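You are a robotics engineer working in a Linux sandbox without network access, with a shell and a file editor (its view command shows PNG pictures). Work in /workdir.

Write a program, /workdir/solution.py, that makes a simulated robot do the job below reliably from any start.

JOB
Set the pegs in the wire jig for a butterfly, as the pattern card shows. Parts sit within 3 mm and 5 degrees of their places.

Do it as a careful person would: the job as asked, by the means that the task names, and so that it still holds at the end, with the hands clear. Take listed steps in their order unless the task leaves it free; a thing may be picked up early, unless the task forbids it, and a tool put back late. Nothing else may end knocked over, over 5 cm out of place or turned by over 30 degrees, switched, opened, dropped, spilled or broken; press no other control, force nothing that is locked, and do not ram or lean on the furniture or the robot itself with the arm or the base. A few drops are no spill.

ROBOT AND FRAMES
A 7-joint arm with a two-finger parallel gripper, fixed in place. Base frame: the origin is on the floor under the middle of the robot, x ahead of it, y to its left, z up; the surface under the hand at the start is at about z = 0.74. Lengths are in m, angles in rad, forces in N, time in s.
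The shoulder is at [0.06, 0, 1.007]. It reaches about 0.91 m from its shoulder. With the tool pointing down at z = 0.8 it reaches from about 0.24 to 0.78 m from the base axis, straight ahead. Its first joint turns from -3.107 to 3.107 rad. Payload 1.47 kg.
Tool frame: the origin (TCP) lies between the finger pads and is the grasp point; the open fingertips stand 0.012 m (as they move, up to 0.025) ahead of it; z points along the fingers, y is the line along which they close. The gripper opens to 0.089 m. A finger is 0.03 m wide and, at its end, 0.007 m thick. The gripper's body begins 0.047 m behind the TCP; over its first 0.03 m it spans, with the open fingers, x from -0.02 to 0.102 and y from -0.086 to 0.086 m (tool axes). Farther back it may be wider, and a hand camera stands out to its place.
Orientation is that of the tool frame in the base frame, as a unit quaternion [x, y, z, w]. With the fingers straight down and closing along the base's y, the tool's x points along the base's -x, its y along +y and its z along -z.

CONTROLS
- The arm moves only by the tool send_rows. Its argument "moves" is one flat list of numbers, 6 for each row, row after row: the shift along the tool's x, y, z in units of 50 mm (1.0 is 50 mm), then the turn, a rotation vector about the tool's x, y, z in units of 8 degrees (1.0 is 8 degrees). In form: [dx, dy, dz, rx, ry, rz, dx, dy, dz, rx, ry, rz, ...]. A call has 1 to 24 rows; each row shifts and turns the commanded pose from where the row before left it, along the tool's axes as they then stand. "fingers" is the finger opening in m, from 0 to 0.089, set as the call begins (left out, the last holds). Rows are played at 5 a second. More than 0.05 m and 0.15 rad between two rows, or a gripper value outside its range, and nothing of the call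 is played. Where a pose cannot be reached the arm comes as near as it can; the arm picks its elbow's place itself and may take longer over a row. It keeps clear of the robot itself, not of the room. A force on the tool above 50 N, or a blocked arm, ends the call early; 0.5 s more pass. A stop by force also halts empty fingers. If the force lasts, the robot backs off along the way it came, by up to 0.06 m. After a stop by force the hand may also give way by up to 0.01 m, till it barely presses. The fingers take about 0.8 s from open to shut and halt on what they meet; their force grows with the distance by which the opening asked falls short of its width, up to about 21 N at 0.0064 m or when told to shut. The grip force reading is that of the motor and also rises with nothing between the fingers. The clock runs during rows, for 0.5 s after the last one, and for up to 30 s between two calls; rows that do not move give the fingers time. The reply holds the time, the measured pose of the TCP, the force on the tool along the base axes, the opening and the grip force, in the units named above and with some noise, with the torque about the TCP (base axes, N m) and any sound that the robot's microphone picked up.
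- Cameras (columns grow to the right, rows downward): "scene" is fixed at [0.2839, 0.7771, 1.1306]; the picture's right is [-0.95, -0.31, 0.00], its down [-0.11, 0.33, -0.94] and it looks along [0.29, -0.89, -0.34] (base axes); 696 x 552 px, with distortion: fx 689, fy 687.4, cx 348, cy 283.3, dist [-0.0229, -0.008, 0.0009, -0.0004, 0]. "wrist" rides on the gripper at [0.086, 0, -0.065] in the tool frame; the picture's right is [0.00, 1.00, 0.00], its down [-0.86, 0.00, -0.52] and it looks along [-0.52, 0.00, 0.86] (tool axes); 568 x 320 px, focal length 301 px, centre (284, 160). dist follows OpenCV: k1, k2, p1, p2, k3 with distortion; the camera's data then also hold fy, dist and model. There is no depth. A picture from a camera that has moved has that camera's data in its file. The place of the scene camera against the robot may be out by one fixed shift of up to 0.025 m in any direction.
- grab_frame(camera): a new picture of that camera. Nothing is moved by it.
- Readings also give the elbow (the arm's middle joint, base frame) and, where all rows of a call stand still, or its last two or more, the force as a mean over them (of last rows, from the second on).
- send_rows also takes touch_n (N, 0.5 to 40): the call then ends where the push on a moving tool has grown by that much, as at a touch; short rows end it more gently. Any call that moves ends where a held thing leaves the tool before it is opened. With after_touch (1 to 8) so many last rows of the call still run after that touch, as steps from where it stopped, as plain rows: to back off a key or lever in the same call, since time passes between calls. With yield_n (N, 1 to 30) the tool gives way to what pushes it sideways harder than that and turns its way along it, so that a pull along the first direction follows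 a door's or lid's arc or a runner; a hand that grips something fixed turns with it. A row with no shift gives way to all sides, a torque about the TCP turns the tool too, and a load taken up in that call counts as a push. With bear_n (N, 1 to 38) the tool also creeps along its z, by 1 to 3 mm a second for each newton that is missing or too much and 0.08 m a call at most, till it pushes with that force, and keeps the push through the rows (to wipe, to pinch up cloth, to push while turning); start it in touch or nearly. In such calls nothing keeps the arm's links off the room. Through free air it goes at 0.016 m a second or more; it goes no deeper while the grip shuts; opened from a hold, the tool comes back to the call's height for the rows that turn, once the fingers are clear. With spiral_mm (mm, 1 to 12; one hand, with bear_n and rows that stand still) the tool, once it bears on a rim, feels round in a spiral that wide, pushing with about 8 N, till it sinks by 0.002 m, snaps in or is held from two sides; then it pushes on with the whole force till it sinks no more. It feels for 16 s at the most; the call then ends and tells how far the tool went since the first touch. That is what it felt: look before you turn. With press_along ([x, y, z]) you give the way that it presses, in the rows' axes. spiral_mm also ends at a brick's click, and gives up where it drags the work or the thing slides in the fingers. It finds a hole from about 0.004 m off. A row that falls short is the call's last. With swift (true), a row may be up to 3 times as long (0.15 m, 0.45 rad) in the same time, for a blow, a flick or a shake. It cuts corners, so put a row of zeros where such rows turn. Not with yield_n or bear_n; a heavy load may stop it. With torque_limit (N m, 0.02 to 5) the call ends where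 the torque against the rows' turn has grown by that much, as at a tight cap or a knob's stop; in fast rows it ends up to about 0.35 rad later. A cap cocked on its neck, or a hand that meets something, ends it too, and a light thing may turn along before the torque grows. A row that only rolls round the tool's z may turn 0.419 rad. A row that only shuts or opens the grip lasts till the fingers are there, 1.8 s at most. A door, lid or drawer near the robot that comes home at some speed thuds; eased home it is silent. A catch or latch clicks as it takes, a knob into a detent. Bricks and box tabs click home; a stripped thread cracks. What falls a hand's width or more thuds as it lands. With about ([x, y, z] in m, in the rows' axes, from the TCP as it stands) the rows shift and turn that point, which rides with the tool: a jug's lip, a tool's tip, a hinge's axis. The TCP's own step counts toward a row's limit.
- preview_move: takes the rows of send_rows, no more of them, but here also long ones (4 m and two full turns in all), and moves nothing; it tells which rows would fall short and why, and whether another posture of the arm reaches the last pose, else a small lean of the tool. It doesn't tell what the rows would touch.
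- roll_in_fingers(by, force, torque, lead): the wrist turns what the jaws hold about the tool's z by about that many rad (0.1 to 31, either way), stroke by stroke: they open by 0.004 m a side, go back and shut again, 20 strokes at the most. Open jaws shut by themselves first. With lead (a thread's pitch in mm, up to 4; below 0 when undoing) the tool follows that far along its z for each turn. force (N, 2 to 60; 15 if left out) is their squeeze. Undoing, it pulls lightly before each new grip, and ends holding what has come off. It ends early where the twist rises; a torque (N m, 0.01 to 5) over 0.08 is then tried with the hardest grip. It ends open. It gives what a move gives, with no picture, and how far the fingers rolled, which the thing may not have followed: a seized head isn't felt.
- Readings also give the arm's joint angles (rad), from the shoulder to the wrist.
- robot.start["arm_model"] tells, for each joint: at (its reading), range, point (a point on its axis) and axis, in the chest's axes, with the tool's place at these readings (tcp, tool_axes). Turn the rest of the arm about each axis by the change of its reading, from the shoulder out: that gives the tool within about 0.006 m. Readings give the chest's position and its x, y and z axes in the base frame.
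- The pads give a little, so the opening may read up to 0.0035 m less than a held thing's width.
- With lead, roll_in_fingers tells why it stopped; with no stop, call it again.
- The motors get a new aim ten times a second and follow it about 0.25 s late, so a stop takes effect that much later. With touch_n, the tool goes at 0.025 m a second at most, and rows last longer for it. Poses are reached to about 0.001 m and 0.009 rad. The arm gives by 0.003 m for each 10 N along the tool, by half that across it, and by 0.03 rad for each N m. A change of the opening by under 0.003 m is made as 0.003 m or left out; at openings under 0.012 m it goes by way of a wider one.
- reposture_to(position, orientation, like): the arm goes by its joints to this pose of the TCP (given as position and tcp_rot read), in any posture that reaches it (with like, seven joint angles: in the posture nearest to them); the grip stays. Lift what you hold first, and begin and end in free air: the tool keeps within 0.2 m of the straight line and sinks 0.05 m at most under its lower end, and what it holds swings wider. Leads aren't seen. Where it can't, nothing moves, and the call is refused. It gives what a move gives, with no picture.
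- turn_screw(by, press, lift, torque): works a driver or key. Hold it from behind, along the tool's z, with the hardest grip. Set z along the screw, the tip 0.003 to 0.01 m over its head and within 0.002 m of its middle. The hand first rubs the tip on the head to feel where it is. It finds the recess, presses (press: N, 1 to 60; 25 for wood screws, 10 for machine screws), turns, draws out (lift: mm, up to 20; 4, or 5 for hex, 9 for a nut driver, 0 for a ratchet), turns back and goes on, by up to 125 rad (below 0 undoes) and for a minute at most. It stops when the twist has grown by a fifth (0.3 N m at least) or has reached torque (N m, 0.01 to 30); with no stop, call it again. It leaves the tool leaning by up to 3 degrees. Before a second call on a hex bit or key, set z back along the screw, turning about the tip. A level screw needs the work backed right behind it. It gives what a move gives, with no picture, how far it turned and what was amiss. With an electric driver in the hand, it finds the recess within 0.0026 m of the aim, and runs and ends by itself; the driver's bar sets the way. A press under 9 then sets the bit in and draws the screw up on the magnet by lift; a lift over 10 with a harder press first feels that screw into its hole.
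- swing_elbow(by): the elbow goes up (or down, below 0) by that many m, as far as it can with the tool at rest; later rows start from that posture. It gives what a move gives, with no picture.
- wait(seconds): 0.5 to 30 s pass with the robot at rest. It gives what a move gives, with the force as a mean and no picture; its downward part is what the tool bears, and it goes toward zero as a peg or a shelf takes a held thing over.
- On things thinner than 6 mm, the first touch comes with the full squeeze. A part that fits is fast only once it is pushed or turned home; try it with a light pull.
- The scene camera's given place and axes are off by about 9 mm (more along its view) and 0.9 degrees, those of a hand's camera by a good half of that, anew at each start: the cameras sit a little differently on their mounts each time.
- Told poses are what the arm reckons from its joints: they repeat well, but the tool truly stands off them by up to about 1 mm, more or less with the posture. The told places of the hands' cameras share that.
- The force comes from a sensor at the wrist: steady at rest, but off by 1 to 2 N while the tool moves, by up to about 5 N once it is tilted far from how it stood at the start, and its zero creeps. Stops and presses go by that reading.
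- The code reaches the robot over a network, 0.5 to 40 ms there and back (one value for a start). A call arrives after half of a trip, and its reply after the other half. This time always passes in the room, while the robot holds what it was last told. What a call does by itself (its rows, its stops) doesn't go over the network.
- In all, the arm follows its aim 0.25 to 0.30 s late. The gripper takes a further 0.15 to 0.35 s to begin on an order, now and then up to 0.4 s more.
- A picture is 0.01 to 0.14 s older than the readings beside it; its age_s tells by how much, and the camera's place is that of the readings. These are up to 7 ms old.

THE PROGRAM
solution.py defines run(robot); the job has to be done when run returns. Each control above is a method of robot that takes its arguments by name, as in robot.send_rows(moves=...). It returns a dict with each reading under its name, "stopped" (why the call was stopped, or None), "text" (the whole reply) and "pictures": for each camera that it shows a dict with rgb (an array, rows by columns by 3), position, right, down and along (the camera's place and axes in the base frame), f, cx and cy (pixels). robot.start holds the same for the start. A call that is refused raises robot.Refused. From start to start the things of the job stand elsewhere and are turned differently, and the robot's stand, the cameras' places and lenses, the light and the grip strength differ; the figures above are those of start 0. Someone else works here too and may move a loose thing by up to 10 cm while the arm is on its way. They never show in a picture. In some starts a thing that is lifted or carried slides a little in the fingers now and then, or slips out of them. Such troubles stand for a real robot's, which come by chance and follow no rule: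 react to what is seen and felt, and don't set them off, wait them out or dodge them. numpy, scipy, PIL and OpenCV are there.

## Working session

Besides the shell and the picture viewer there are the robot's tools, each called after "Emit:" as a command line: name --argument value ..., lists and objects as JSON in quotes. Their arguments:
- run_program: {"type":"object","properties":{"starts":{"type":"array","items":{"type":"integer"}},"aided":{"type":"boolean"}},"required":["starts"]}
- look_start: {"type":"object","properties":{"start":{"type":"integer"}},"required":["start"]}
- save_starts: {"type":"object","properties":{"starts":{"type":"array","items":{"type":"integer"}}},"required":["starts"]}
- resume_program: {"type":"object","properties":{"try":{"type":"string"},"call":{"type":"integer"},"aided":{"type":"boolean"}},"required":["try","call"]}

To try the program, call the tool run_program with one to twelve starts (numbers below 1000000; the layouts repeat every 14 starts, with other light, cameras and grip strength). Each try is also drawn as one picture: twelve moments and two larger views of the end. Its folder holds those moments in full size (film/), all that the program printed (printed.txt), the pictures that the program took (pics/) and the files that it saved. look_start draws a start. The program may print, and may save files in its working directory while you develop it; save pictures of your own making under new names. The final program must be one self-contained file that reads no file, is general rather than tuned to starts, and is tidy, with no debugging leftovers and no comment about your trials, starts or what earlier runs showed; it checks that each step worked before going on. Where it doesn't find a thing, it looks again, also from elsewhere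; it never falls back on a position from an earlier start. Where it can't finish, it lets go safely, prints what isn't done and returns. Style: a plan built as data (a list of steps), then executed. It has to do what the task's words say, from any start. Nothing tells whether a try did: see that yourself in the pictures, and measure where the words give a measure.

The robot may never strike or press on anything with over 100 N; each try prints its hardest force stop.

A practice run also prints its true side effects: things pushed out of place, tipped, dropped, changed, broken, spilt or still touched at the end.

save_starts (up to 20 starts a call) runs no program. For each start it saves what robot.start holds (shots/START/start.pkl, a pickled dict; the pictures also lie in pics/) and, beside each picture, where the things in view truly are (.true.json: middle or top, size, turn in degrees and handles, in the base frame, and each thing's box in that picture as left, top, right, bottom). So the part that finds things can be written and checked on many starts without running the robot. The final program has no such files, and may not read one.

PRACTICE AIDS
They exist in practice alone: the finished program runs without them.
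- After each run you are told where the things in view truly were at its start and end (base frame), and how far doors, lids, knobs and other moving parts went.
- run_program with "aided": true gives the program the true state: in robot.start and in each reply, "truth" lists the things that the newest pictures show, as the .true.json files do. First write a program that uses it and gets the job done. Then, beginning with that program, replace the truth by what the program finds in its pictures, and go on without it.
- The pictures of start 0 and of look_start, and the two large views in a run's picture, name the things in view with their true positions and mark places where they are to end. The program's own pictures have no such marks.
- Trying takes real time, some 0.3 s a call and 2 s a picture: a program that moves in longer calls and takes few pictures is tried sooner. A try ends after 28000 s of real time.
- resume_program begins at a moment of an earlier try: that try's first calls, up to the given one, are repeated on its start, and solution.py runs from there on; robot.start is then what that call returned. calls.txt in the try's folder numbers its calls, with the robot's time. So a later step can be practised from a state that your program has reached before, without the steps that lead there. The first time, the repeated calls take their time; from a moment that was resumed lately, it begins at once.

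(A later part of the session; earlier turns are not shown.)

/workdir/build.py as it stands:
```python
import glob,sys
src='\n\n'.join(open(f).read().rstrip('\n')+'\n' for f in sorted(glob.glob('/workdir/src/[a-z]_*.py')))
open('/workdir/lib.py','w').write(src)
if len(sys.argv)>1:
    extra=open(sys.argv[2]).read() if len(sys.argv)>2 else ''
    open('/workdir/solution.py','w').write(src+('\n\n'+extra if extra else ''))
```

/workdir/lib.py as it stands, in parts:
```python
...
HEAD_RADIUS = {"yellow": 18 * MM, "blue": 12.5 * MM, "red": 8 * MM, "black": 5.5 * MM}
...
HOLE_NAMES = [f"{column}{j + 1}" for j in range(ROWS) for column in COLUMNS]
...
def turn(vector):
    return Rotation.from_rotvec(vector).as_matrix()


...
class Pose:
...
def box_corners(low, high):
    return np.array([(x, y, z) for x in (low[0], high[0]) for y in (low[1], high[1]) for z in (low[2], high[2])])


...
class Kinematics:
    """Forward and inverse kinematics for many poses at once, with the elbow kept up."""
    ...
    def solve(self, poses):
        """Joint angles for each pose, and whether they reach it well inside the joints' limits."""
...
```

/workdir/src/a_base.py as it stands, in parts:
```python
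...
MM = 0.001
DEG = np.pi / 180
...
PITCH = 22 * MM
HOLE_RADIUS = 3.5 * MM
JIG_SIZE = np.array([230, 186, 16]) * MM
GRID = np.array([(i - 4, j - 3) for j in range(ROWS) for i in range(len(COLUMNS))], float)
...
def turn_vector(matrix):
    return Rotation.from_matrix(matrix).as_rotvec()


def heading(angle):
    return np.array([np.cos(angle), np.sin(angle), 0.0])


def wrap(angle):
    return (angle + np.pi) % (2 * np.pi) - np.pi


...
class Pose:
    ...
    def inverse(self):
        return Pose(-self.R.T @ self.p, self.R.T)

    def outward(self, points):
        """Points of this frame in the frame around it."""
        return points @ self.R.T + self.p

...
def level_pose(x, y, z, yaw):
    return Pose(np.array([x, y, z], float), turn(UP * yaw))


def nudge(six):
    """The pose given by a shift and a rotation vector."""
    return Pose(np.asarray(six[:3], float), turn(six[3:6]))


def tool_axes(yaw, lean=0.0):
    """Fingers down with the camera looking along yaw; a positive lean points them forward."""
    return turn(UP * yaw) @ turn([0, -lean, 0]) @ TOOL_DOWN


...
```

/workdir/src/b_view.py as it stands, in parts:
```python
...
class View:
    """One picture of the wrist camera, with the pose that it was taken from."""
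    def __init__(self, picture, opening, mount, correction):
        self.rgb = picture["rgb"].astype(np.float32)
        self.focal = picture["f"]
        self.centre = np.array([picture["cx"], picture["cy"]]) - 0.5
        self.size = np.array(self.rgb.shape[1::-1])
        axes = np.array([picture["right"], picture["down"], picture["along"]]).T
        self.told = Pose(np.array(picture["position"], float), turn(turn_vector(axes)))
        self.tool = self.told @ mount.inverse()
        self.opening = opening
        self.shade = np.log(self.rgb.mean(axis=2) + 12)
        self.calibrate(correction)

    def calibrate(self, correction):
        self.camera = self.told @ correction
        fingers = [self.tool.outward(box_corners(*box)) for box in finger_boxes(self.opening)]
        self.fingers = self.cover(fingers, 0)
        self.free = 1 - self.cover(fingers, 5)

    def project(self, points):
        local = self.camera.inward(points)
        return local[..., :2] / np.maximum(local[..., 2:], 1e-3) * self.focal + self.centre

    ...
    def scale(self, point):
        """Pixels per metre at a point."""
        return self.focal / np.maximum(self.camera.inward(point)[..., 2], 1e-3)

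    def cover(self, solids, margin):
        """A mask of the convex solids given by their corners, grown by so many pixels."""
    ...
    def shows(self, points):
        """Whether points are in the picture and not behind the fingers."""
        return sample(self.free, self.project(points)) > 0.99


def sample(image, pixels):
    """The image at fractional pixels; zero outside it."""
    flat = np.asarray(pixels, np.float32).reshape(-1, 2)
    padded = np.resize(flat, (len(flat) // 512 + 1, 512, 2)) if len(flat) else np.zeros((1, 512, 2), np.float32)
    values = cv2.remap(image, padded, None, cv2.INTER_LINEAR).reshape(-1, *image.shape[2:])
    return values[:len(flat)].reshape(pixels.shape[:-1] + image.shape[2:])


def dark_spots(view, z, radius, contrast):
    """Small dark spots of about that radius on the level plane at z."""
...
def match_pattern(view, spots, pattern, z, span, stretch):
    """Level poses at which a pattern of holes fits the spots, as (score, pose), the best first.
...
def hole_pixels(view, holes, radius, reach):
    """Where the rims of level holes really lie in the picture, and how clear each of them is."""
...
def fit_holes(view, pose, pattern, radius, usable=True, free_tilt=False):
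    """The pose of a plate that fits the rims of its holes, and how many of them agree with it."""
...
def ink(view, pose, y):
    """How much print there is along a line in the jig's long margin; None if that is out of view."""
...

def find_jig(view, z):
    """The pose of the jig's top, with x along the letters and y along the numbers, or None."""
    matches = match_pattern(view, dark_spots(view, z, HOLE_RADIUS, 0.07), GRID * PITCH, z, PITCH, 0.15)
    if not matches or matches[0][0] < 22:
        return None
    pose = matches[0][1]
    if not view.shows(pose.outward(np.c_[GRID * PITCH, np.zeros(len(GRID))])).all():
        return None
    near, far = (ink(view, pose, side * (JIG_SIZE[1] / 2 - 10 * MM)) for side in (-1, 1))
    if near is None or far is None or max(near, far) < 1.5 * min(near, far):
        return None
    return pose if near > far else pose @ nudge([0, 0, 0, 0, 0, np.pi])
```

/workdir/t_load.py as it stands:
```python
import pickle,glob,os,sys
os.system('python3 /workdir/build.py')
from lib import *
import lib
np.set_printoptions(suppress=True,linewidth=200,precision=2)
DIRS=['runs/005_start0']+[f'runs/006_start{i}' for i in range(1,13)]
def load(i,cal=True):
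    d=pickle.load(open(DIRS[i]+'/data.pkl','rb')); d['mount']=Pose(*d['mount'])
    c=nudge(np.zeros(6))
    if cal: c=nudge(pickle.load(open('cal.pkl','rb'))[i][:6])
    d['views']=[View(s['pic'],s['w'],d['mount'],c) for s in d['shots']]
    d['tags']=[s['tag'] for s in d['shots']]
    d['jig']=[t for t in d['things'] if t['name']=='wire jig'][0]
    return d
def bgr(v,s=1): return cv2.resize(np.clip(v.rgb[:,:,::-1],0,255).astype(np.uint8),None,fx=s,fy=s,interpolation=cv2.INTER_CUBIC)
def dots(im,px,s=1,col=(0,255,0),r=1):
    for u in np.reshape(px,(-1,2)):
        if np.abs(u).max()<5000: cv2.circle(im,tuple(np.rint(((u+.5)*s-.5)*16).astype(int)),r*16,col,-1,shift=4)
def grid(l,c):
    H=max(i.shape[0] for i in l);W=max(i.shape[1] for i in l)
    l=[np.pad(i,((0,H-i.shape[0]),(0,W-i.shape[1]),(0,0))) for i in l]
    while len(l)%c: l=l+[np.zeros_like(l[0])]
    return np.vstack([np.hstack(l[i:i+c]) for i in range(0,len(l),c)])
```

View /workdir/v/a.png

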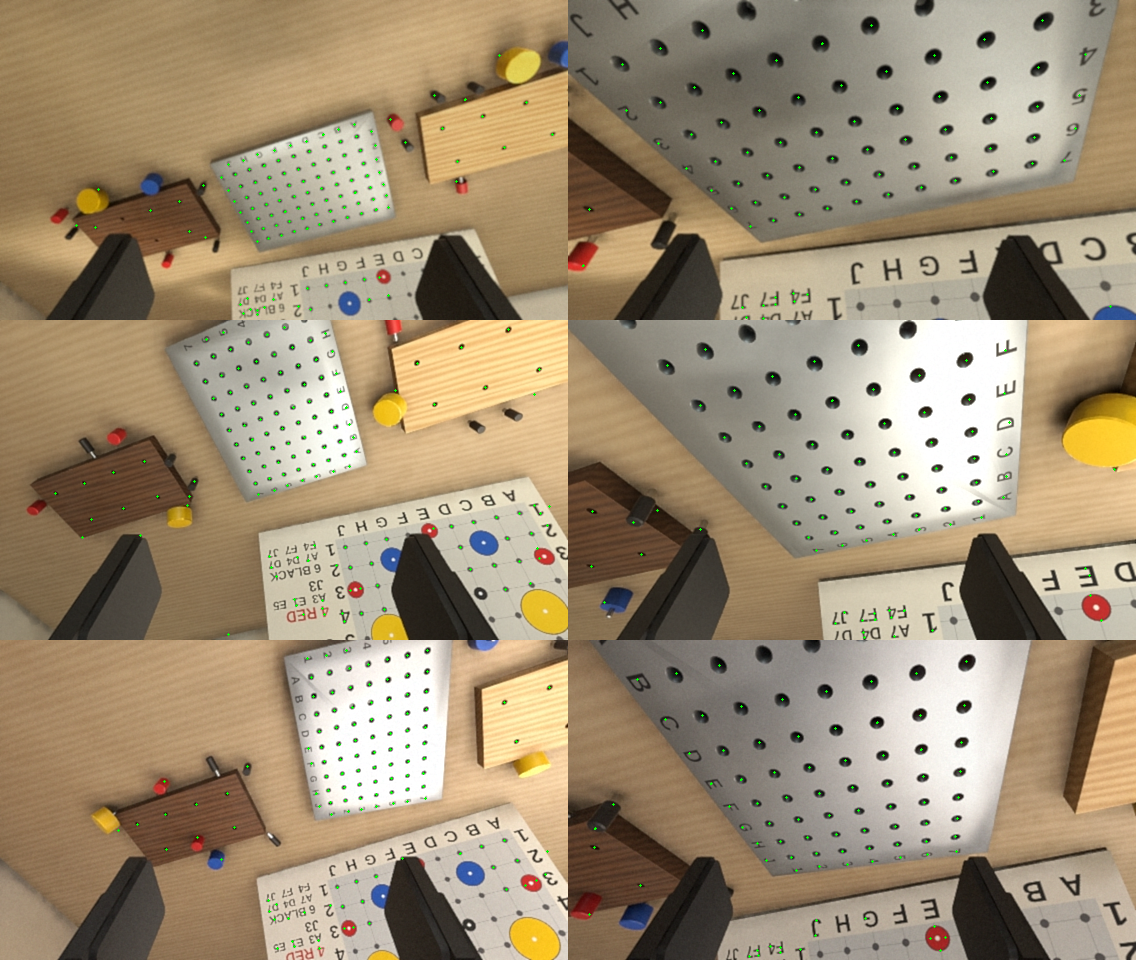

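```bash
cd /workdir; python3 - <<'E'
s=open('src/b_view.py').read()
s=s[:s.index("def find_jig")]+'''def off_plate(view, pose):
    """How many points just inside the jig's outline, at this pose, have another hue than its middle."""
    middles = pose.outward(np.c_[(GRID + 0.5) * PITCH, np.zeros(len(GRID))])
    x, y = JIG_SIZE[:2] / 2 - 5 * MM
    rim = pose.outward(np.array([point for t in np.linspace(-1, 1, 12)
                                 for point in ((t * x, y, 0), (t * x, -y, 0), (x, t * y, 0), (-x, t * y, 0))]))
    inside, border = (sample(view.warmth, view.project(points[view.shows(points)])) for points in (middles, rim))
    return np.sum(np.abs(border - np.median(inside)) > 0.2) if len(inside) else len(rim)


def find_jig(view, z, stretch, before=None):
    """The pose of the jig's top, with x along the letters and y along the numbers, or None.

    The letters stand beside row 1 only, which tells the way round; if they can't be seen, the pose before does.
    """
    matches = match_pattern(view, dark_spots(view, z, HOLE_RADIUS, 0.07), GRID * PITCH, z, PITCH, stretch)
    distinct = []
    for score, pose in matches:
        if score > max(12, matches[0][0] - 12) and not any(same_plate(pose, other) for _, other in distinct):
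            distinct.append((score - 0.7 * off_plate(view, pose), pose))
    if not distinct:
        return None
    best = max(score for score, _ in distinct)
    likely = [pose for score, pose in distinct if score > best - 3]
    if before is not None:
        known = [pose for pose in likely if same_plate(pose, before, 11 * MM + stretch * 0.02)]
        if known:
            return known[0] if np.cos(known[0].yaw - before.yaw) > 0 else known[0] @ HALF_TURN
    near, far = (ink(view, likely[0], side * (JIG_SIZE[1] / 2 - 8 * MM)) for side in (-1, 1))
    if len(likely) > 1 or near is None or far is None or max(near, far) < 1.5 * min(near, far):
        return None
    return likely[0] if near > far else likely[0] @ HALF_TURN


def same_plate(a, b, within=8 * MM):
    return np.linalg.norm((a.p - b.p)[:2]) < within and abs(np.sin(a.yaw - b.yaw)) < 0.1


def solve_hand_eye(sightings, jig):
    """The camera's true pose against its told one, and the jig's pose, from (view, jig as seen) pairs."""
    def misses(x):
        correction, plate = nudge(x), level_pose(*x[6:])
        out = [x[:3] / (0.01), x[3:6] / (1 * DEG)]
        for view, seen in sightings:
            now = view.told @ correction @ view.camera.inverse() @ seen
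            out += [(now.p - plate.p) / (0.4 * MM), turn_vector(now.R @ plate.R.T) / (0.12 * DEG)]
        return np.concatenate(out)
    fit = least_squares(misses, np.r_[np.zeros(6), jig.p, jig.yaw], loss="soft_l1", f_scale=2, x_scale=MM)
    return nudge(fit.x), level_pose(*fit.x[6:]), np.sqrt(np.mean(fit.fun[6:] ** 2))
'''
s=s.replace("        self.calibrate(correction)\n","        self.warmth = cv2.GaussianBlur(np.log((self.rgb[..., 0] + 12) / (self.rgb[..., 2] + 12)), (0, 0), 1)\n        self.calibrate(correction)\n")
open('src/b_view.py','w').write(s)
s=open('src/a_base.py').read()
s=s.replace("def tool_axes(","HALF_TURN = level_pose(0, 0, 0, np.pi)\n\n\ndef tool_axes(")
open('src/a_base.py','w').write(s)
E
cat > t_cal.py <<'E'
from t_load import *
cal={}
for i in range(13):
    d=load(i,False); J=d['jig']; S=[]; jig=None
    vs=[v for v,t in zip(d['views'],d['tags']) if t in('over','jig')]
    corr=nudge(np.zeros(6))
    for v in vs:
        v.calibrate(corr)
        p=find_jig(v,0.756,0.15,jig)
        if p is None: print('  none'); continue
        p,n=fit_holes(v,p,GRID*PITCH,HOLE_RADIUS,free_tilt=True); S.append((v,p))
        corr,jig,rms=solve_hand_eye(S,p)
    res=[(v.told@corr@v.camera.inverse()@p).p-jig.p for v,p in S]
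    rr=[turn_vector((v.told@corr@v.camera.inverse()@p).R@jig.R.T) for v,p in S]
    cal[i]=np.r_[corr.p,turn_vector(corr.R),jig.p,jig.yaw]
    print(i,len(S),corr.p*1000,turn_vector(corr.R)/DEG,'jig err',(jig.p-J['centre']-[0,0,.008])*1000,round(wrap(jig.yaw-J['yaw']*DEG)/DEG,1),'rms %.2f'%rms,np.std(res,0)*1000,np.sqrt(np.mean(np.square(rr),0))/DEG)
pickle.dump(cal,open('cal.pkl','wb'))
# hole profile + residual field
rad=np.arange(1.5,5.6,0.25)*MM;prof=[];U=[];Rz=[]
for i in range(13):
    d=load(i); jig=level_pose(*cal[i][6:])
    for v,t in zip(d['views'],d['tags']):
        if t!='jig': continue
        p,n=fit_holes(v,jig,GRID*PITCH,HOLE_RADIUS,free_tilt=True)
        H=p.outward(np.c_[GRID*PITCH,np.zeros(63)]); px,cl=hole_pixels(v,H,HOLE_RADIUS,1.2*MM); ok=cl>0.25
        U.append(px[ok]-v.centre);Rz.append((px-v.project(H))[ok])
        H=H[ok&(v.scale(H)>2000)]
        sp=np.array([heading(a) for a in np.arange(20)*18*DEG])
        if len(H): prof.append(sample(v.rgb[...,1],v.project(H[:,None,None]+sp[:,None]*rad[:,None])).mean((0,1)))
pr=np.mean(prof,0);print(np.c_[(rad[1:]+rad[:-1])*500,np.diff(pr)].T)
U=np.vstack(U);Rz=np.vstack(Rz);r=np.linalg.norm(U,axis=1);rad=(U*Rz).sum(1)/r
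print('px rms',Rz.std(0),[round(rad[(r>a)&(r<a+40)].mean(),2) for a in range(0,300,40)])
E
python3 t_cal.py
```

```text
0 7 [-4.06  0.11  2.26] [ 0.05 -0.2  -0.18] jig err [ 1.13  0.46 -0.64] -0.1 rms 0.81 [0.14 0.09 0.21] [0.14 0.17 0.03]
1 7 [ 0.64  0.23 -3.48] [ 0.77 -0.65  0.29] jig err [-0.91  0.21  0.56] -0.4 rms 1.22 [0.24 0.11 0.5 ] [0.21 0.23 0.02]
2 7 [-0.77  2.18 10.84] [ 0.68  0.14 -0.32] jig err [-1.26  0.29  1.01] 0.0 rms 1.39 [0.21 0.12 0.53] [0.32 0.19 0.03]
3 7 [-4.35  6.81  7.31] [ 0.25  0.3  -0.9 ] jig err [0.41 0.51 0.24] 0.0 rms 1.19 [0.22 0.06 0.35] [0.21 0.25 0.03]
4 7 [-4.64  0.03 -5.23] [ 0.76 -0.54  0.22] jig err [-0.46  1.44  0.03] -0.1 rms 1.33 [0.23 0.12 0.48] [0.22 0.27 0.06]
5 7 [ 2.13  4.21 -0.9 ] [0.14 0.42 0.15] jig err [-1.29  0.81 -1.25] 0.0 rms 1.11 [0.07 0.18 0.46] [0.18 0.22 0.03]
6 7 [ 8.14 -0.61  1.28] [0.2  0.03 0.14] jig err [0.81 0.91 0.17] 0.1 rms 0.75 [0.1  0.14 0.34] [0.16 0.1  0.02]
7 7 [-2.49 -2.83  5.91] [ 0.24 -0.63  0.05] jig err [ 0.24  0.5  -0.02] -0.0 rms 0.40 [0.07 0.09 0.09] [0.07 0.08 0.02]
8 7 [-4.07  0.43 -9.1 ] [-0.1  -0.43  0.38] jig err [-0.02  0.1   0.54] 0.1 rms 0.86 [0.18 0.12 0.4 ] [0.17 0.13 0.04]
9 7 [ 3.59  2.4  -4.33] [ 0.98 -0.02 -0.54] jig err [1.06 0.53 0.43] 0.1 rms 0.93 [0.13 0.16 0.37] [0.18 0.15 0.05]
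10 7 [0.47 3.14 2.71] [-0.31 -0.02  0.08] jig err [ 0.47 -0.5   0.44] -0.2 rms 1.34 [0.18 0.22 0.34] [0.24 0.28 0.05]
11 7 [ 4.06  2.99 -7.52] [ 0.35 -0.01  0.11] jig err [ 0.28 -0.39  0.63] -0.3 rms 0.85 [0.16 0.21 0.25] [0.19 0.12 0.02]
12 7 [5.95 5.65 2.02] [0.09 0.14 0.39] jig err [-0.06 -0.14  0.13] 0.0 rms 1.07 [0.12 0.08 0.38] [0.25 0.16 0.02]
[[ 1.63  1.88  2.12  2.38  2.62  2.88  3.12  3.38  3.62  3.88  4.12  4.38  4.63  4.88  5.12  5.38]
 [ 0.99  1.2   1.35  1.45  1.68  3.31  8.94 19.28 29.69 31.04 19.36  5.81 -0.16 -1.13 -0.7  -0.26]]
px rms [0.17 0.16] [np.float64(0.0), np.float64(-0.01), np.float64(0.01), np.float64(0.0), np.float64(-0.01), np.float64(-0.0), np.float64(-0.03), np.float64(nan)]/workdir/t_cal.py:32: RuntimeWarning: Mean of empty slice.
  print('px rms',Rz.std(0),[round(rad[(r>a)&(r<a+40)].mean(),2) for a in range(0,300,40)])
numpy/_core/_methods.py:144: RuntimeWarning: invalid value encountered in scalar divide
  ret = ret.dtype.type(ret / rcount)
```

```bash
cd /workdir; sed -i 's/^HOLE_RADIUS = 3.5/HOLE_RADIUS = 3.75/' src/a_base.py; cat > t_cal2.py <<'E'
from t_load import *
cal=pickle.load(open('cal.pkl','rb'))
flat=np.c_[GRID*PITCH,np.zeros(63)]
for i in range(13):
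    d=load(i); jig=level_pose(*cal[i][6:]); O=[];I=[];V=[]
    for v,t in zip(d['views'],d['tags']):
        if t not in('jig','over'): continue
        p,n=fit_holes(v,jig,GRID*PITCH,HOLE_RADIUS,free_tilt=True)
        px,cl=hole_pixels(v,p.outward(flat),HOLE_RADIUS,1.2*MM); ok=(cl>0.25)&(np.linalg.norm(px-v.project(p.outward(flat)),axis=1)<0.8)
        O.append(flat[ok].astype(np.float32));I.append(px[ok].astype(np.float32));V.append(v)
    K=np.array([[v.focal,0,v.centre[0]],[0,v.focal,v.centre[1]],[0,0,1]])
    r,K2,dist,_,_=cv2.calibrateCamera(O,I,(568,320),K.copy(),np.zeros(5),flags=cv2.CALIB_USE_INTRINSIC_GUESS|cv2.CALIB_FIX_K3|cv2.CALIB_FIX_K2|cv2.CALIB_ZERO_TANGENT_DIST)
    print(i,'%.3f'%r,K2[0,0].round(1),K2[1,1].round(1),K2[:2,2],(dist.ravel()[0]).round(4),d['mount'].p*1000,turn_vector(d['mount'].R)/DEG)
E
python3 t_cal2.py
```

```text
0 0.169 298.9 299.3 [283.47 157.47] 0.0008 [ 85.54  -0.1  -64.29] [-24.46 -24.43  87.57]
1 0.197 302.6 300.7 [283.07 164.41] -0.0003 [ 86.71   0.06 -64.28] [-24.44 -24.34  87.51]
2 0.279 303.4 300.7 [282.58 166.75] 0.0002 [ 86.85   0.29 -63.97] [-24.35 -24.25  87.6 ]
3 0.186 304.6 302.3 [283.17 166.04] 0.0003 [ 85.72   0.31 -64.47] [-24.4  -24.42  87.64]
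4 0.289 310.2 304.7 [283.28 175.03] 0.0022 [ 86.76   0.58 -64.15] [-24.44 -24.36  87.53]
5 0.205 298.8 297.2 [282.59 160.85] 0.0014 [ 86.94   0.32 -64.14] [-24.35 -24.4   87.55]
6 0.160 303.5 301.6 [283.22 164.27] 0.0005 [ 85.58   0.68 -64.32] [-24.39 -24.4   87.58]
7 0.146 302.9 301.4 [283.25 163.22] -0.0004 [ 86.51  -0.76 -64.28] [-24.45 -24.31  87.52]
8 0.193 299.9 299.2 [282.94 160.33] 0.0009 [ 86.34  -0.36 -64.28] [-24.38 -24.34  87.59]
9 0.205 309.4 304.8 [283.1  172.98] 0.0003 [ 85.66  -0.48 -64.35] [-24.45 -24.47  87.56]
10 0.254 307.3 301.9 [282.74 173.07] 0.0007 [ 85.55  -0.35 -64.36] [-24.32 -24.42  87.61]
11 0.213 298.0 297.5 [282.76 158.98] 0.0003 [ 86.18  -0.53 -64.53] [-24.39 -24.39  87.54]
12 0.208 304.1 302.0 [283.1  165.43] 0.0004 [ 86.12  -1.07 -64.37] [-24.44 -24.41  87.64]
```

```bash
cd /workdir
cat > x_small.py <<'E'
def run(robot):
    np.set_printoptions(suppress=True,linewidth=200,precision=2)
    K=Kinematics(robot.start); f=open('log.txt','w')
    mount=Pose(np.array([.0862,0,-.0643]),np.eye(3))
    P=Pose(np.array([0.60,0.03,0.80]),tool_axes(-30*DEG)); q,ok=K.solve([P])
    robot.reposture_to(position=list(P.p+[0,0,.05]),orientation=list(Rotation.from_matrix(P.R).as_quat()),like=list(q[0]))
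    r=robot.reposture_to(position=list(P.p),orientation=list(Rotation.from_matrix(P.R).as_quat()),like=list(q[0]))
    jig=None;first=None;tot=np.zeros(3)
    for k,d in enumerate([(0,0,0)]+[(0.2,0,0)]*6+[(0,0.2,0)]*6+[(0,0,0.2)]*4+[(-0.3,-0.3,0)]*4+[(0,0,0)]*2):
        tot+=d
        r=robot.send_rows(moves=list(P.R.T@np.array(d)/50)+[0,0,0]); time.sleep(0.25)
        v=View(robot.grab_frame(camera='wrist')['pictures']['wrist'],0.089,Pose(np.array([.0862,0,-.0643]),turn(np.array([-24.4,-24.4,87.57])*DEG)),nudge(np.zeros(6)))
        if jig is None: jig=find_jig(v,0.756,0.15,level_pose(.608,.03,.756,-np.pi/2)) or match_pattern(v,dark_spots(v,.756,HOLE_RADIUS,.07),GRID*PITCH,.756,PITCH,.15)[0][1]
        jig,n=fit_holes(v,jig,GRID*PITCH,HOLE_RADIUS,free_tilt=True)
        true=v.told.p-jig.p
        if first is None: first=true
        print(tot,'read',(np.array(r['position'])-P.p)*1000,'camtold',(v.tool.p-P.p)*1000,'true cam',(true-first)*1000,'rot read',turn_vector(Rotation.from_quat(r['tcp_rot']).as_matrix()@P.R.T)*1000,'cam',turn_vector(v.tool.R@P.R.T)*1000,file=f)
E
python3 build.py x x_small.py
```

```text
(no output)
```

Emit:
run_program --starts '[4]'

```text
start 4: the program ran to its end; ended at 32 s after 48 calls; force stops 0; side effects: none; picture: runs/007_start4/film.png
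truly, at the start (base frame, m): wire jig middle [0.608, 0.03, 0.748], turned -90.0 degrees; yellow jig peg middle [0.616, 0.29, 0.763], turned -90.0 degrees; yellow jig peg middle [0.663, -0.128, 0.755], turned 103.0 degrees; blue jig peg middle [0.664, -0.23, 0.755], turned -178.0 degrees; blue jig peg middle [0.581, 0.411, 0.755], turned -78.0 degrees; red jig peg middle [0.656, 0.199, 0.755], turned -6.0 degrees; red jig peg middle [0.518, -0.317, 0.755], turned 119.0 degrees; red jig peg middle [0.658, 0.336, 0.748], turned -84.0 degrees; red jig peg middle [0.66, -0.349, 0.755], turned -70.0 degrees; black jig peg middle [0.539, 0.404, 0.755], turned 72.0 degrees; black jig peg middle [0.516, -0.134, 0.745], turned -101.0 degrees; black jig peg middle [0.569, 0.171, 0.755], turned -87.0 degrees; black jig peg middle [0.516, -0.203, 0.755], turned 51.0 degrees; black jig peg middle [0.523, 0.226, 0.755], turned 165.0 degrees; black jig peg middle [0.512, -0.261, 0.755], turned -178.0 degrees; dark peg block middle [0.588, -0.23, 0.749], turned -90.0 degrees
truly, at the end (base frame, m): wire jig middle [0.608, 0.03, 0.748], turned -90.0 degrees; yellow jig peg middle [0.616, 0.29, 0.763], turned -90.0 degrees; yellow jig peg middle [0.663, -0.128, 0.755], turned 103.0 degrees; blue jig peg middle [0.581, 0.411, 0.755], turned -78.0 degrees; red jig peg middle [0.656, 0.199, 0.755], turned -6.0 degrees; red jig peg middle [0.518, -0.317, 0.755], turned 119.0 degrees; red jig peg middle [0.658, 0.336, 0.748], turned -84.0 degrees; red jig peg middle [0.66, -0.349, 0.755], turned -70.0 degrees; black jig peg middle [0.539, 0.404, 0.755], turned 72.0 degrees; black jig peg middle [0.516, -0.134, 0.745], turned -101.0 degrees; black jig peg middle [0.569, 0.171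, 0.755], turned -87.0 degrees; black jig peg middle [0.516, -0.203, 0.755], turned 51.0 degrees; black jig peg middle [0.523, 0.226, 0.755], turned 165.0 degrees; black jig peg middle [0.512, -0.261, 0.755], turned -178.0 degrees; pattern card middle [0.834, 0.056, 0.873], turned -90.0 degrees; dark peg block middle [0.588, -0.23, 0.749], turned -90.0 degrees
```

```bash
cd /workdir; cat $(ls -d runs/* | tail -1)/log.txt
```

```text
[0. 0. 0.] read [0.3 0.2 0.4] camtold [0.01 0.98 0.6 ] true cam [0. 0. 0.] rot read [ 0.52  1.93 -0.31] cam [ 1.43  0.49 -0.13]
[0.2 0.  0. ] read [0.3 0.2 0.3] camtold [0.01 0.98 0.49] true cam [ 0.02 -0.02 -0.04] rot read [ 0.52  1.93 -0.31] cam [ 1.41  0.62 -0.12]
[0.4 0.  0. ] read [0.3 0.2 0.4] camtold [0.01 0.98 0.5 ] true cam [ 0.01 -0.02 -0.03] rot read [ 0.52  1.93 -0.31] cam [ 1.39  0.56 -0.14]
[0.6 0.  0. ] read [0.3 0.2 0.3] camtold [0.01 0.98 0.49] true cam [ 0.02 -0.02 -0.03] rot read [ 0.52  1.93 -0.31] cam [ 1.41  0.6  -0.14]
[0.8 0.  0. ] read [0.3 0.2 0.4] camtold [0.01 0.98 0.5 ] true cam [ 0.03 -0.02 -0.04] rot read [ 0.52  1.93 -0.31] cam [ 1.39  0.53 -0.17]
[1. 0. 0.] read [1.2 0.6 0.3] camtold [0.89 1.35 0.29] true cam [ 1.02  0.44 -0.09] rot read [ 0.52  1.93 -0.31] cam [ 1.09  0.83 -0.22]
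[1.2 0.  0. ] read [1.1 0.5 0.4] camtold [0.89 1.35 0.3 ] true cam [ 0.98  0.4  -0.02] rot read [ 0.52  1.93 -0.31] cam [ 1.1   0.72 -0.24]
[1.2 0.2 0. ] read [1.1 0.5 0.4] camtold [0.9  1.36 0.3 ] true cam [ 1.    0.41 -0.04] rot read [ 0.52  1.93 -0.31] cam [ 1.14  0.72 -0.22]
[1.2 0.4 0. ] read [1.1 0.5 0.4] camtold [0.9  1.36 0.3 ] true cam [ 0.99  0.41 -0.03] rot read [ 0.52  1.93 -0.31] cam [ 1.14  0.72 -0.22]
[1.2 0.6 0. ] read [1.1 0.5 0.4] camtold [0.9  1.36 0.3 ] true cam [ 1.    0.42 -0.03] rot read [ 0.52  1.93 -0.31] cam [ 1.14  0.72 -0.22]
[1.2 0.8 0. ] read [1.1 0.5 0.4] camtold [0.89 1.36 0.29] true cam [ 1.    0.42 -0.03] rot read [ 0.52  1.93 -0.31] cam [ 1.12  0.81 -0.2 ]
[1.2 1.  0. ] read [1.1 0.5 0.4] camtold [0.89 1.36 0.29] true cam [ 0.98  0.42 -0.02] rot read [ 0.52  1.93 -0.31] cam [ 1.12  0.81 -0.2 ]
[1.2 1.2 0. ] read [1.1 0.5 0.4] camtold [1.41 2.66 0.51] true cam [1.21 0.71 0.03] rot read [ 0.52  1.93 -0.31] cam [ 1.28  0.5  -0.25]
[1.2 1.2 0.2] read [1.7 1.8 0.4] camtold [1.31 2.68 0.4 ] true cam [ 1.54  1.69 -0.06] rot read [ 0.52  1.93 -0.31] cam [ 1.22  0.66 -0.  ]
[1.2 1.2 0.4] read [1.7 1.8 0.5] camtold [1.41 2.57 0.41] true cam [ 1.55  1.69 -0.06] rot read [ 0.52  1.93 -0.31] cam [ 1.14  0.57 -0.05]
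[1.2 1.2 0.6] read [1.7 1.8 0.5] camtold [1.42 2.68 0.41] true cam [ 1.57  1.69 -0.07] rot read [ 0.52  1.93 -0.31] cam [ 1.23  0.55 -0.02]
[1.2 1.2 0.8] read [1.7 1.8 0.5] camtold [1.41 2.68 0.4 ] true cam [ 1.56  1.7  -0.06] rot read [ 0.52  1.93 -0.31] cam [ 1.26  0.63 -0.  ]
[0.9 0.9 0.8] read [1.2 0.3 0.5] camtold [0.81 1.49 0.7 ] true cam [0.95 0.32 0.01] rot read [ 0.52  1.93 -0.31] cam [1.29 0.61 0.04]
[0.6 0.6 0.8] read [1.2 0.5 0.5] camtold [0.91 1.6  0.59] true cam [ 0.97  0.4  -0.05] rot read [ 0.52  1.93 -0.31] cam [1.3  0.72 0.17]
[0.3 0.3 0.8] read [1.2 0.5 0.5] camtold [0.92 1.6  0.59] true cam [ 0.97  0.41 -0.03] rot read [ 0.52  1.93 -0.31] cam [1.33 0.65 0.15]
[-0.  -0.   0.8] read [0.2 0.  0.5] camtold [-0.08  0.98  0.5 ] true cam [ 0.03  0.07 -0.01] rot read [ 0.52  1.93 -0.31] cam [1.29 0.54 0.01]
[-0.  -0.   0.8] read [0.2 0.1 0.4] camtold [-0.09  0.98  0.4 ] true cam [ 0.04  0.07 -0.05] rot read [ 0.52  1.93 -0.31] cam [ 1.24  0.67 -0.02]
[-0.  -0.   0.8] read [0.2 0.1 0.5] camtold [-0.09  1.08  0.4 ] true cam [ 0.04  0.08 -0.05] rot read [ 0.52  1.93 -0.31] cam [ 1.23  0.65 -0.02]
```

```bash
cd /workdir
cat > t_crop.py <<'E'
from t_load import *
L=[]
for i in range(13):
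    d=load(i); pegs=[t for t in d['things'] if 'jig peg' in t['name']]
    row=[]
    for v,t in zip(d['views'],d['tags']):
        if t!='peg': continue
        row.append(bgr(v)[124-58:124+58,284-58:284+58])
    L+=row+[np.zeros_like(row[0])]*(14-len(row))
cv2.imwrite('v/a.png',grid(L,14))
E
python3 t_crop.py
```

```text
(no output)
```

View /workdir/v/a.png

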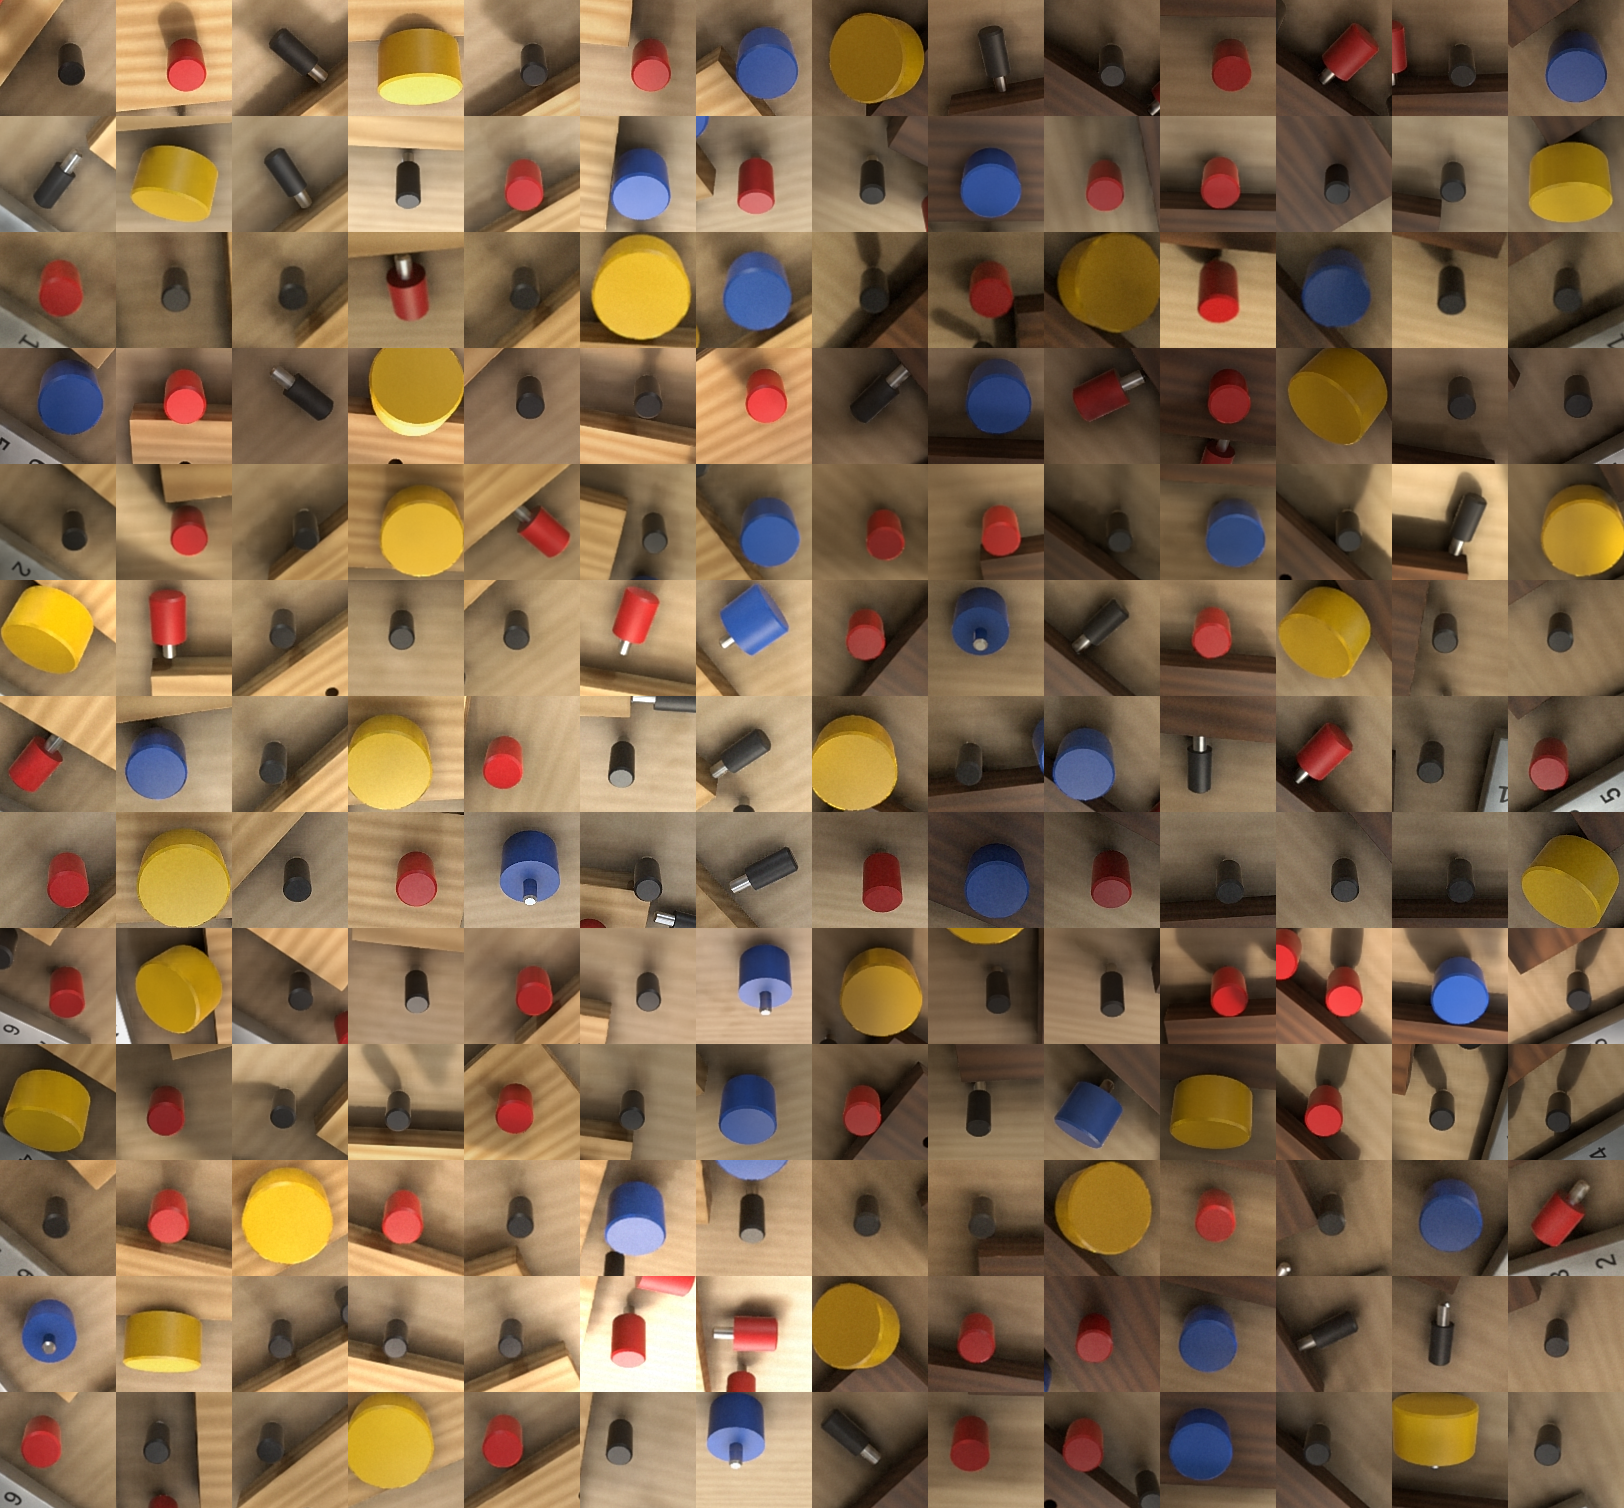

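```bash
cd /workdir; cat > t_col.py <<'E'
from t_load import *
cal=pickle.load(open('cal.pkl','rb'))
S={k:[] for k in ['yellow','blue','red','black','table','pale','dark','jig','paleside','darkside']}
rng=np.random.default_rng(0)
def cyl(c,r,h):
    a=np.arange(16)*np.pi/8
    return np.array([[c[0]+r*np.cos(t),c[1]+r*np.sin(t),c[2]+z] for t in a for z in(-h,h)])
for i in range(13):
    d=load(i); jig=level_pose(*cal[i][6:]); off=np.r_[jig.p[:2]-d['jig']['centre'][:2],0]
    mid=jig.outward(np.c_[(GRID+.5)*PITCH,np.zeros(63)])
    W=[np.median(sample(np.log(v.rgb+12),v.project(mid[v.shows(mid)])),0) for v,t in zip(d['views'],d['tags']) if t=='jig']
    W=np.array(W);W-=W[:,1:2];wb=np.median(W,0);print(i,wb,W.std(0))
    for v,t in zip(d['views'],d['tags']):
        if t not in('peg','block'): continue
        L=np.log(cv2.GaussianBlur(v.rgb,(0,0),0.7)+12)-wb
        F=np.dstack([L[...,0]-L[...,1],L[...,1]-L[...,2],L.mean(2)-np.median(L.mean(2))])
        def add(k,m,n=60):
            p=F[(m>0)&(v.free>0)]
            if len(p): S[k].append(p[rng.integers(0,len(p),min(n,len(p)))])
        pegs=[o for o in d['things'] if 'jig peg' in o['name']]
        allp=v.cover([cyl(np.array(o['centre'])+off,.023,.02) for o in pegs],0)
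        for o in pegs:
            k=o['name'].split()[0]
            if o['tilt']==0: add(k,v.cover([cyl(np.array(o['centre'])+off+[0,0,.008],HEAD_RADIUS[k]-.002,.005)],0))
        big=np.zeros_like(allp)
        for o in d['things']:
            if 'peg' in o['name'] and 'block' not in o['name']: continue
            P=level_pose(*(np.array(o['centre'])+off),o['yaw']*DEG);h=np.array(o['size'])/2
            big+=v.cover([P.outward(box_corners(-h,h))],4)
            k=o['name'].split()[0].replace('wire','jig')
            if k=='pattern': continue
            top=v.cover([P.outward(box_corners([-h[0]+.003,-h[1]+.003,h[2]],h-[.003,.003,0]))],0)
            add(k,top*(1-allp))
            if k!='jig': add(k+'side',v.cover([P.outward(box_corners(-h+.003,h-.003))],0)*(1-v.cover([P.outward(box_corners([-h[0],-h[1],h[2]],h))],2))*(1-allp))
        m=np.zeros_like(allp);m[40:220,150:420]=1
        add('table',m*(big==0)*(1-allp),100)
cols=dict(yellow=(0,220,255),blue=(255,80,0),red=(0,0,255),black=(0,0,0),table=(0,180,0),pale=(200,0,200),dark=(30,70,120),jig=(150,150,150),paleside=(255,150,255),darkside=(180,180,0))
a=np.full((700,700,3),255,np.uint8);b=a.copy()
for g in np.arange(-1,2,.25):
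    for im in (a,b): cv2.line(im,(int(250+g*300),0),(int(250+g*300),700),(225,)*3);cv2.line(im,(0,int(450-g*250)),(700,int(450-g*250)),(225,)*3)
for k in ['table','pale','dark','paleside','darkside','jig','yellow','blue','red','black']:
    p=np.vstack(S[k]);print(k,len(p),np.percentile(p,[2,20,50,80,98],axis=0).T.ravel())
    p=p[rng.integers(0,len(p),2500)]
    for x in p:
        cv2.circle(a,(int(250+x[0]*300),int(450-x[1]*250)),1,cols[k])
        if k not in('yellow','blue','red'): cv2.circle(b,(int(250+(x[0]+x[1])*300),int(200-x[2]*250)),1,cols[k])
cv2.imwrite('v/a.png',np.hstack([a,b]))
E
python3 t_col.py
```

```text
0 [ 0.04  0.   -0.04] [0.01 0.   0.01]
1 [-0.03  0.    0.01] [0. 0. 0.]
2 [ 0.03  0.   -0.09] [0.01 0.   0.01]
3 [ 0.04  0.   -0.02] [0.01 0.   0.01]
4 [ 0.03  0.   -0.09] [0.01 0.   0.01]
5 [ 0.02  0.   -0.07] [0.   0.   0.01]
6 [-0.01  0.   -0.02] [0.01 0.   0.01]
7 [-0.02  0.    0.02] [0.01 0.   0.01]
8 [ 0.03  0.   -0.02] [0.01 0.   0.01]
9 [ 0.01  0.   -0.03] [0.01 0.   0.01]
10 [ 0.04  0.   -0.06] [0.01 0.   0.01]
11 [ 0.03  0.   -0.03] [0. 0. 0.]
12 [ 0.01  0.   -0.02] [0.01 0.   0.01]
table 26000 [ 0.1   0.13  0.15  0.17  0.19  0.17  0.2   0.22  0.24  0.27 -0.49 -0.12  0.02  0.15  0.46]
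pale 7800 [ 0.04  0.14  0.19  0.21  0.24  0.23  0.29  0.32  0.35  0.4  -0.23 -0.01  0.09  0.22  0.36]
dark 7800 [ 0.17  0.22  0.25  0.28  0.34  0.12  0.16  0.2   0.24  0.31 -0.77 -0.51 -0.32 -0.1   0.16]
paleside 2611 [ 0.2   0.23  0.26  0.29  0.37  0.32  0.35  0.38  0.42  0.57 -0.97 -0.69 -0.58 -0.46 -0.32]
darkside 2887 [ 0.24  0.27  0.3   0.33  0.38  0.23  0.27  0.3   0.33  0.42 -1.26 -1.08 -0.98 -0.84 -0.57]
jig 9847 [-0.02 -0.01  0.    0.01  0.03 -0.02 -0.    0.01  0.02  0.04 -0.64 -0.13  0.13  0.49  0.77]
yellow 3757 [-0.01  0.09  0.19  0.25  0.32  0.35  0.74  1.05  1.51  1.81 -0.8  -0.41 -0.05  0.07  0.4 ]
blue 6782 [-0.51 -0.37 -0.28 -0.17 -0.07 -0.61 -0.56 -0.51 -0.42 -0.29 -1.06 -0.63 -0.29 -0.07  0.24]
red 14341 [ 0.55  0.88  1.02  1.14  1.33 -0.02  0.01  0.04  0.16  0.26 -1.14 -0.82 -0.47 -0.21  0.17]
black 21293 [ 0.01  0.04  0.06  0.14  0.2  -0.    0.02  0.06  0.16  0.25 -1.39 -1.13 -0.82 -0.53 -0.1 ]
```

View /workdir/v/a.png

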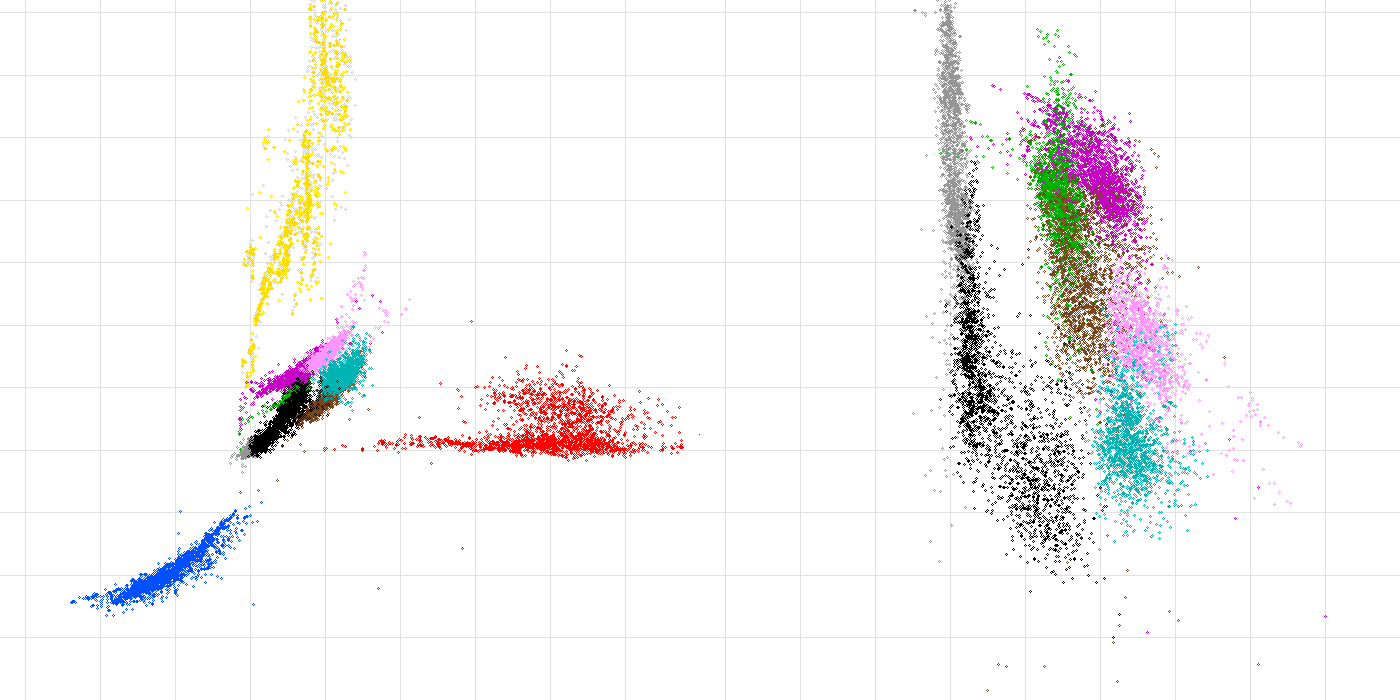

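```bash
cd /workdir
cat > t_card0.py <<'E'
from t_load import *
import copy
ims=[]
for i in (0,4,2):
    d=load(i); v=d['views'][1]; c=[t for t in d['things'] if 'card' in t['name']][0]
    L=np.log(v.rgb+12);rg=L[...,0]-L[...,1];gb=L[...,1]-L[...,2]
    P=level_pose(*c['centre'],c['yaw']*DEG)
    pts=[];obj=[]
    for m,names in (((gb-1.1*rg>.35),['B5','H5']),((rg+gb<-.2),['C2','G2']),((rg-gb>.35),['A3','E1','E5','J3'])):
        n,lab,st,cen=cv2.connectedComponentsWithStats(ndimage.binary_fill_holes(m).astype(np.uint8))
        cen=cen[1:][st[1:,4]>30]
        for nm in names:
            g=GRID[HOLE_NAMES.index(nm)]; guess=v.project(P.outward(np.array([-.03+g[0]*.033,g[1]*.033*.58,g[1]*.033*.8])))
            pts.append(cen[np.argmin(np.linalg.norm(cen-guess,axis=1))]);obj.append(g)
    pts=np.array(pts);obj=np.c_[obj,np.zeros(8)]
    def plane(x): return P@Pose(np.zeros(3),turn([x[0],0,0]))@Pose(np.array([x[1],x[2],0]),np.eye(3))
    f=least_squares(lambda x:(v.project(plane(x).outward(obj*x[3]))-pts).ravel(),[.95,-.03,0,.033]);print(f.x*[1/DEG,1000,1000,1000],np.abs(f.fun).max(),c['centre'],c['yaw'])
    pl=plane(f.x); X,Y=np.meshgrid(np.arange(-220,280)*MM,np.arange(200,-200,-1)*MM)
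    ims.append(sample(v.rgb,v.project(pl.outward(np.dstack([X,Y,0*X]))))[:,:,::-1].astype(np.uint8))
cv2.imwrite('v/a.png',grid(ims,3))
E
python3 t_card0.py
```

```text
[ 59.95 -42.64 -15.    32.62] 0.2827252599186352 [0.834, -0.029, 0.873] -86.0
[ 60.59 -47.48 -16.58  32.81] 0.8893667836892405 [0.834, 0.056, 0.873] -90.0
[ 59.86 -47.8  -16.51  32.87] 0.23653806914660436 [0.952, 0.045, 0.873] -96.0
```

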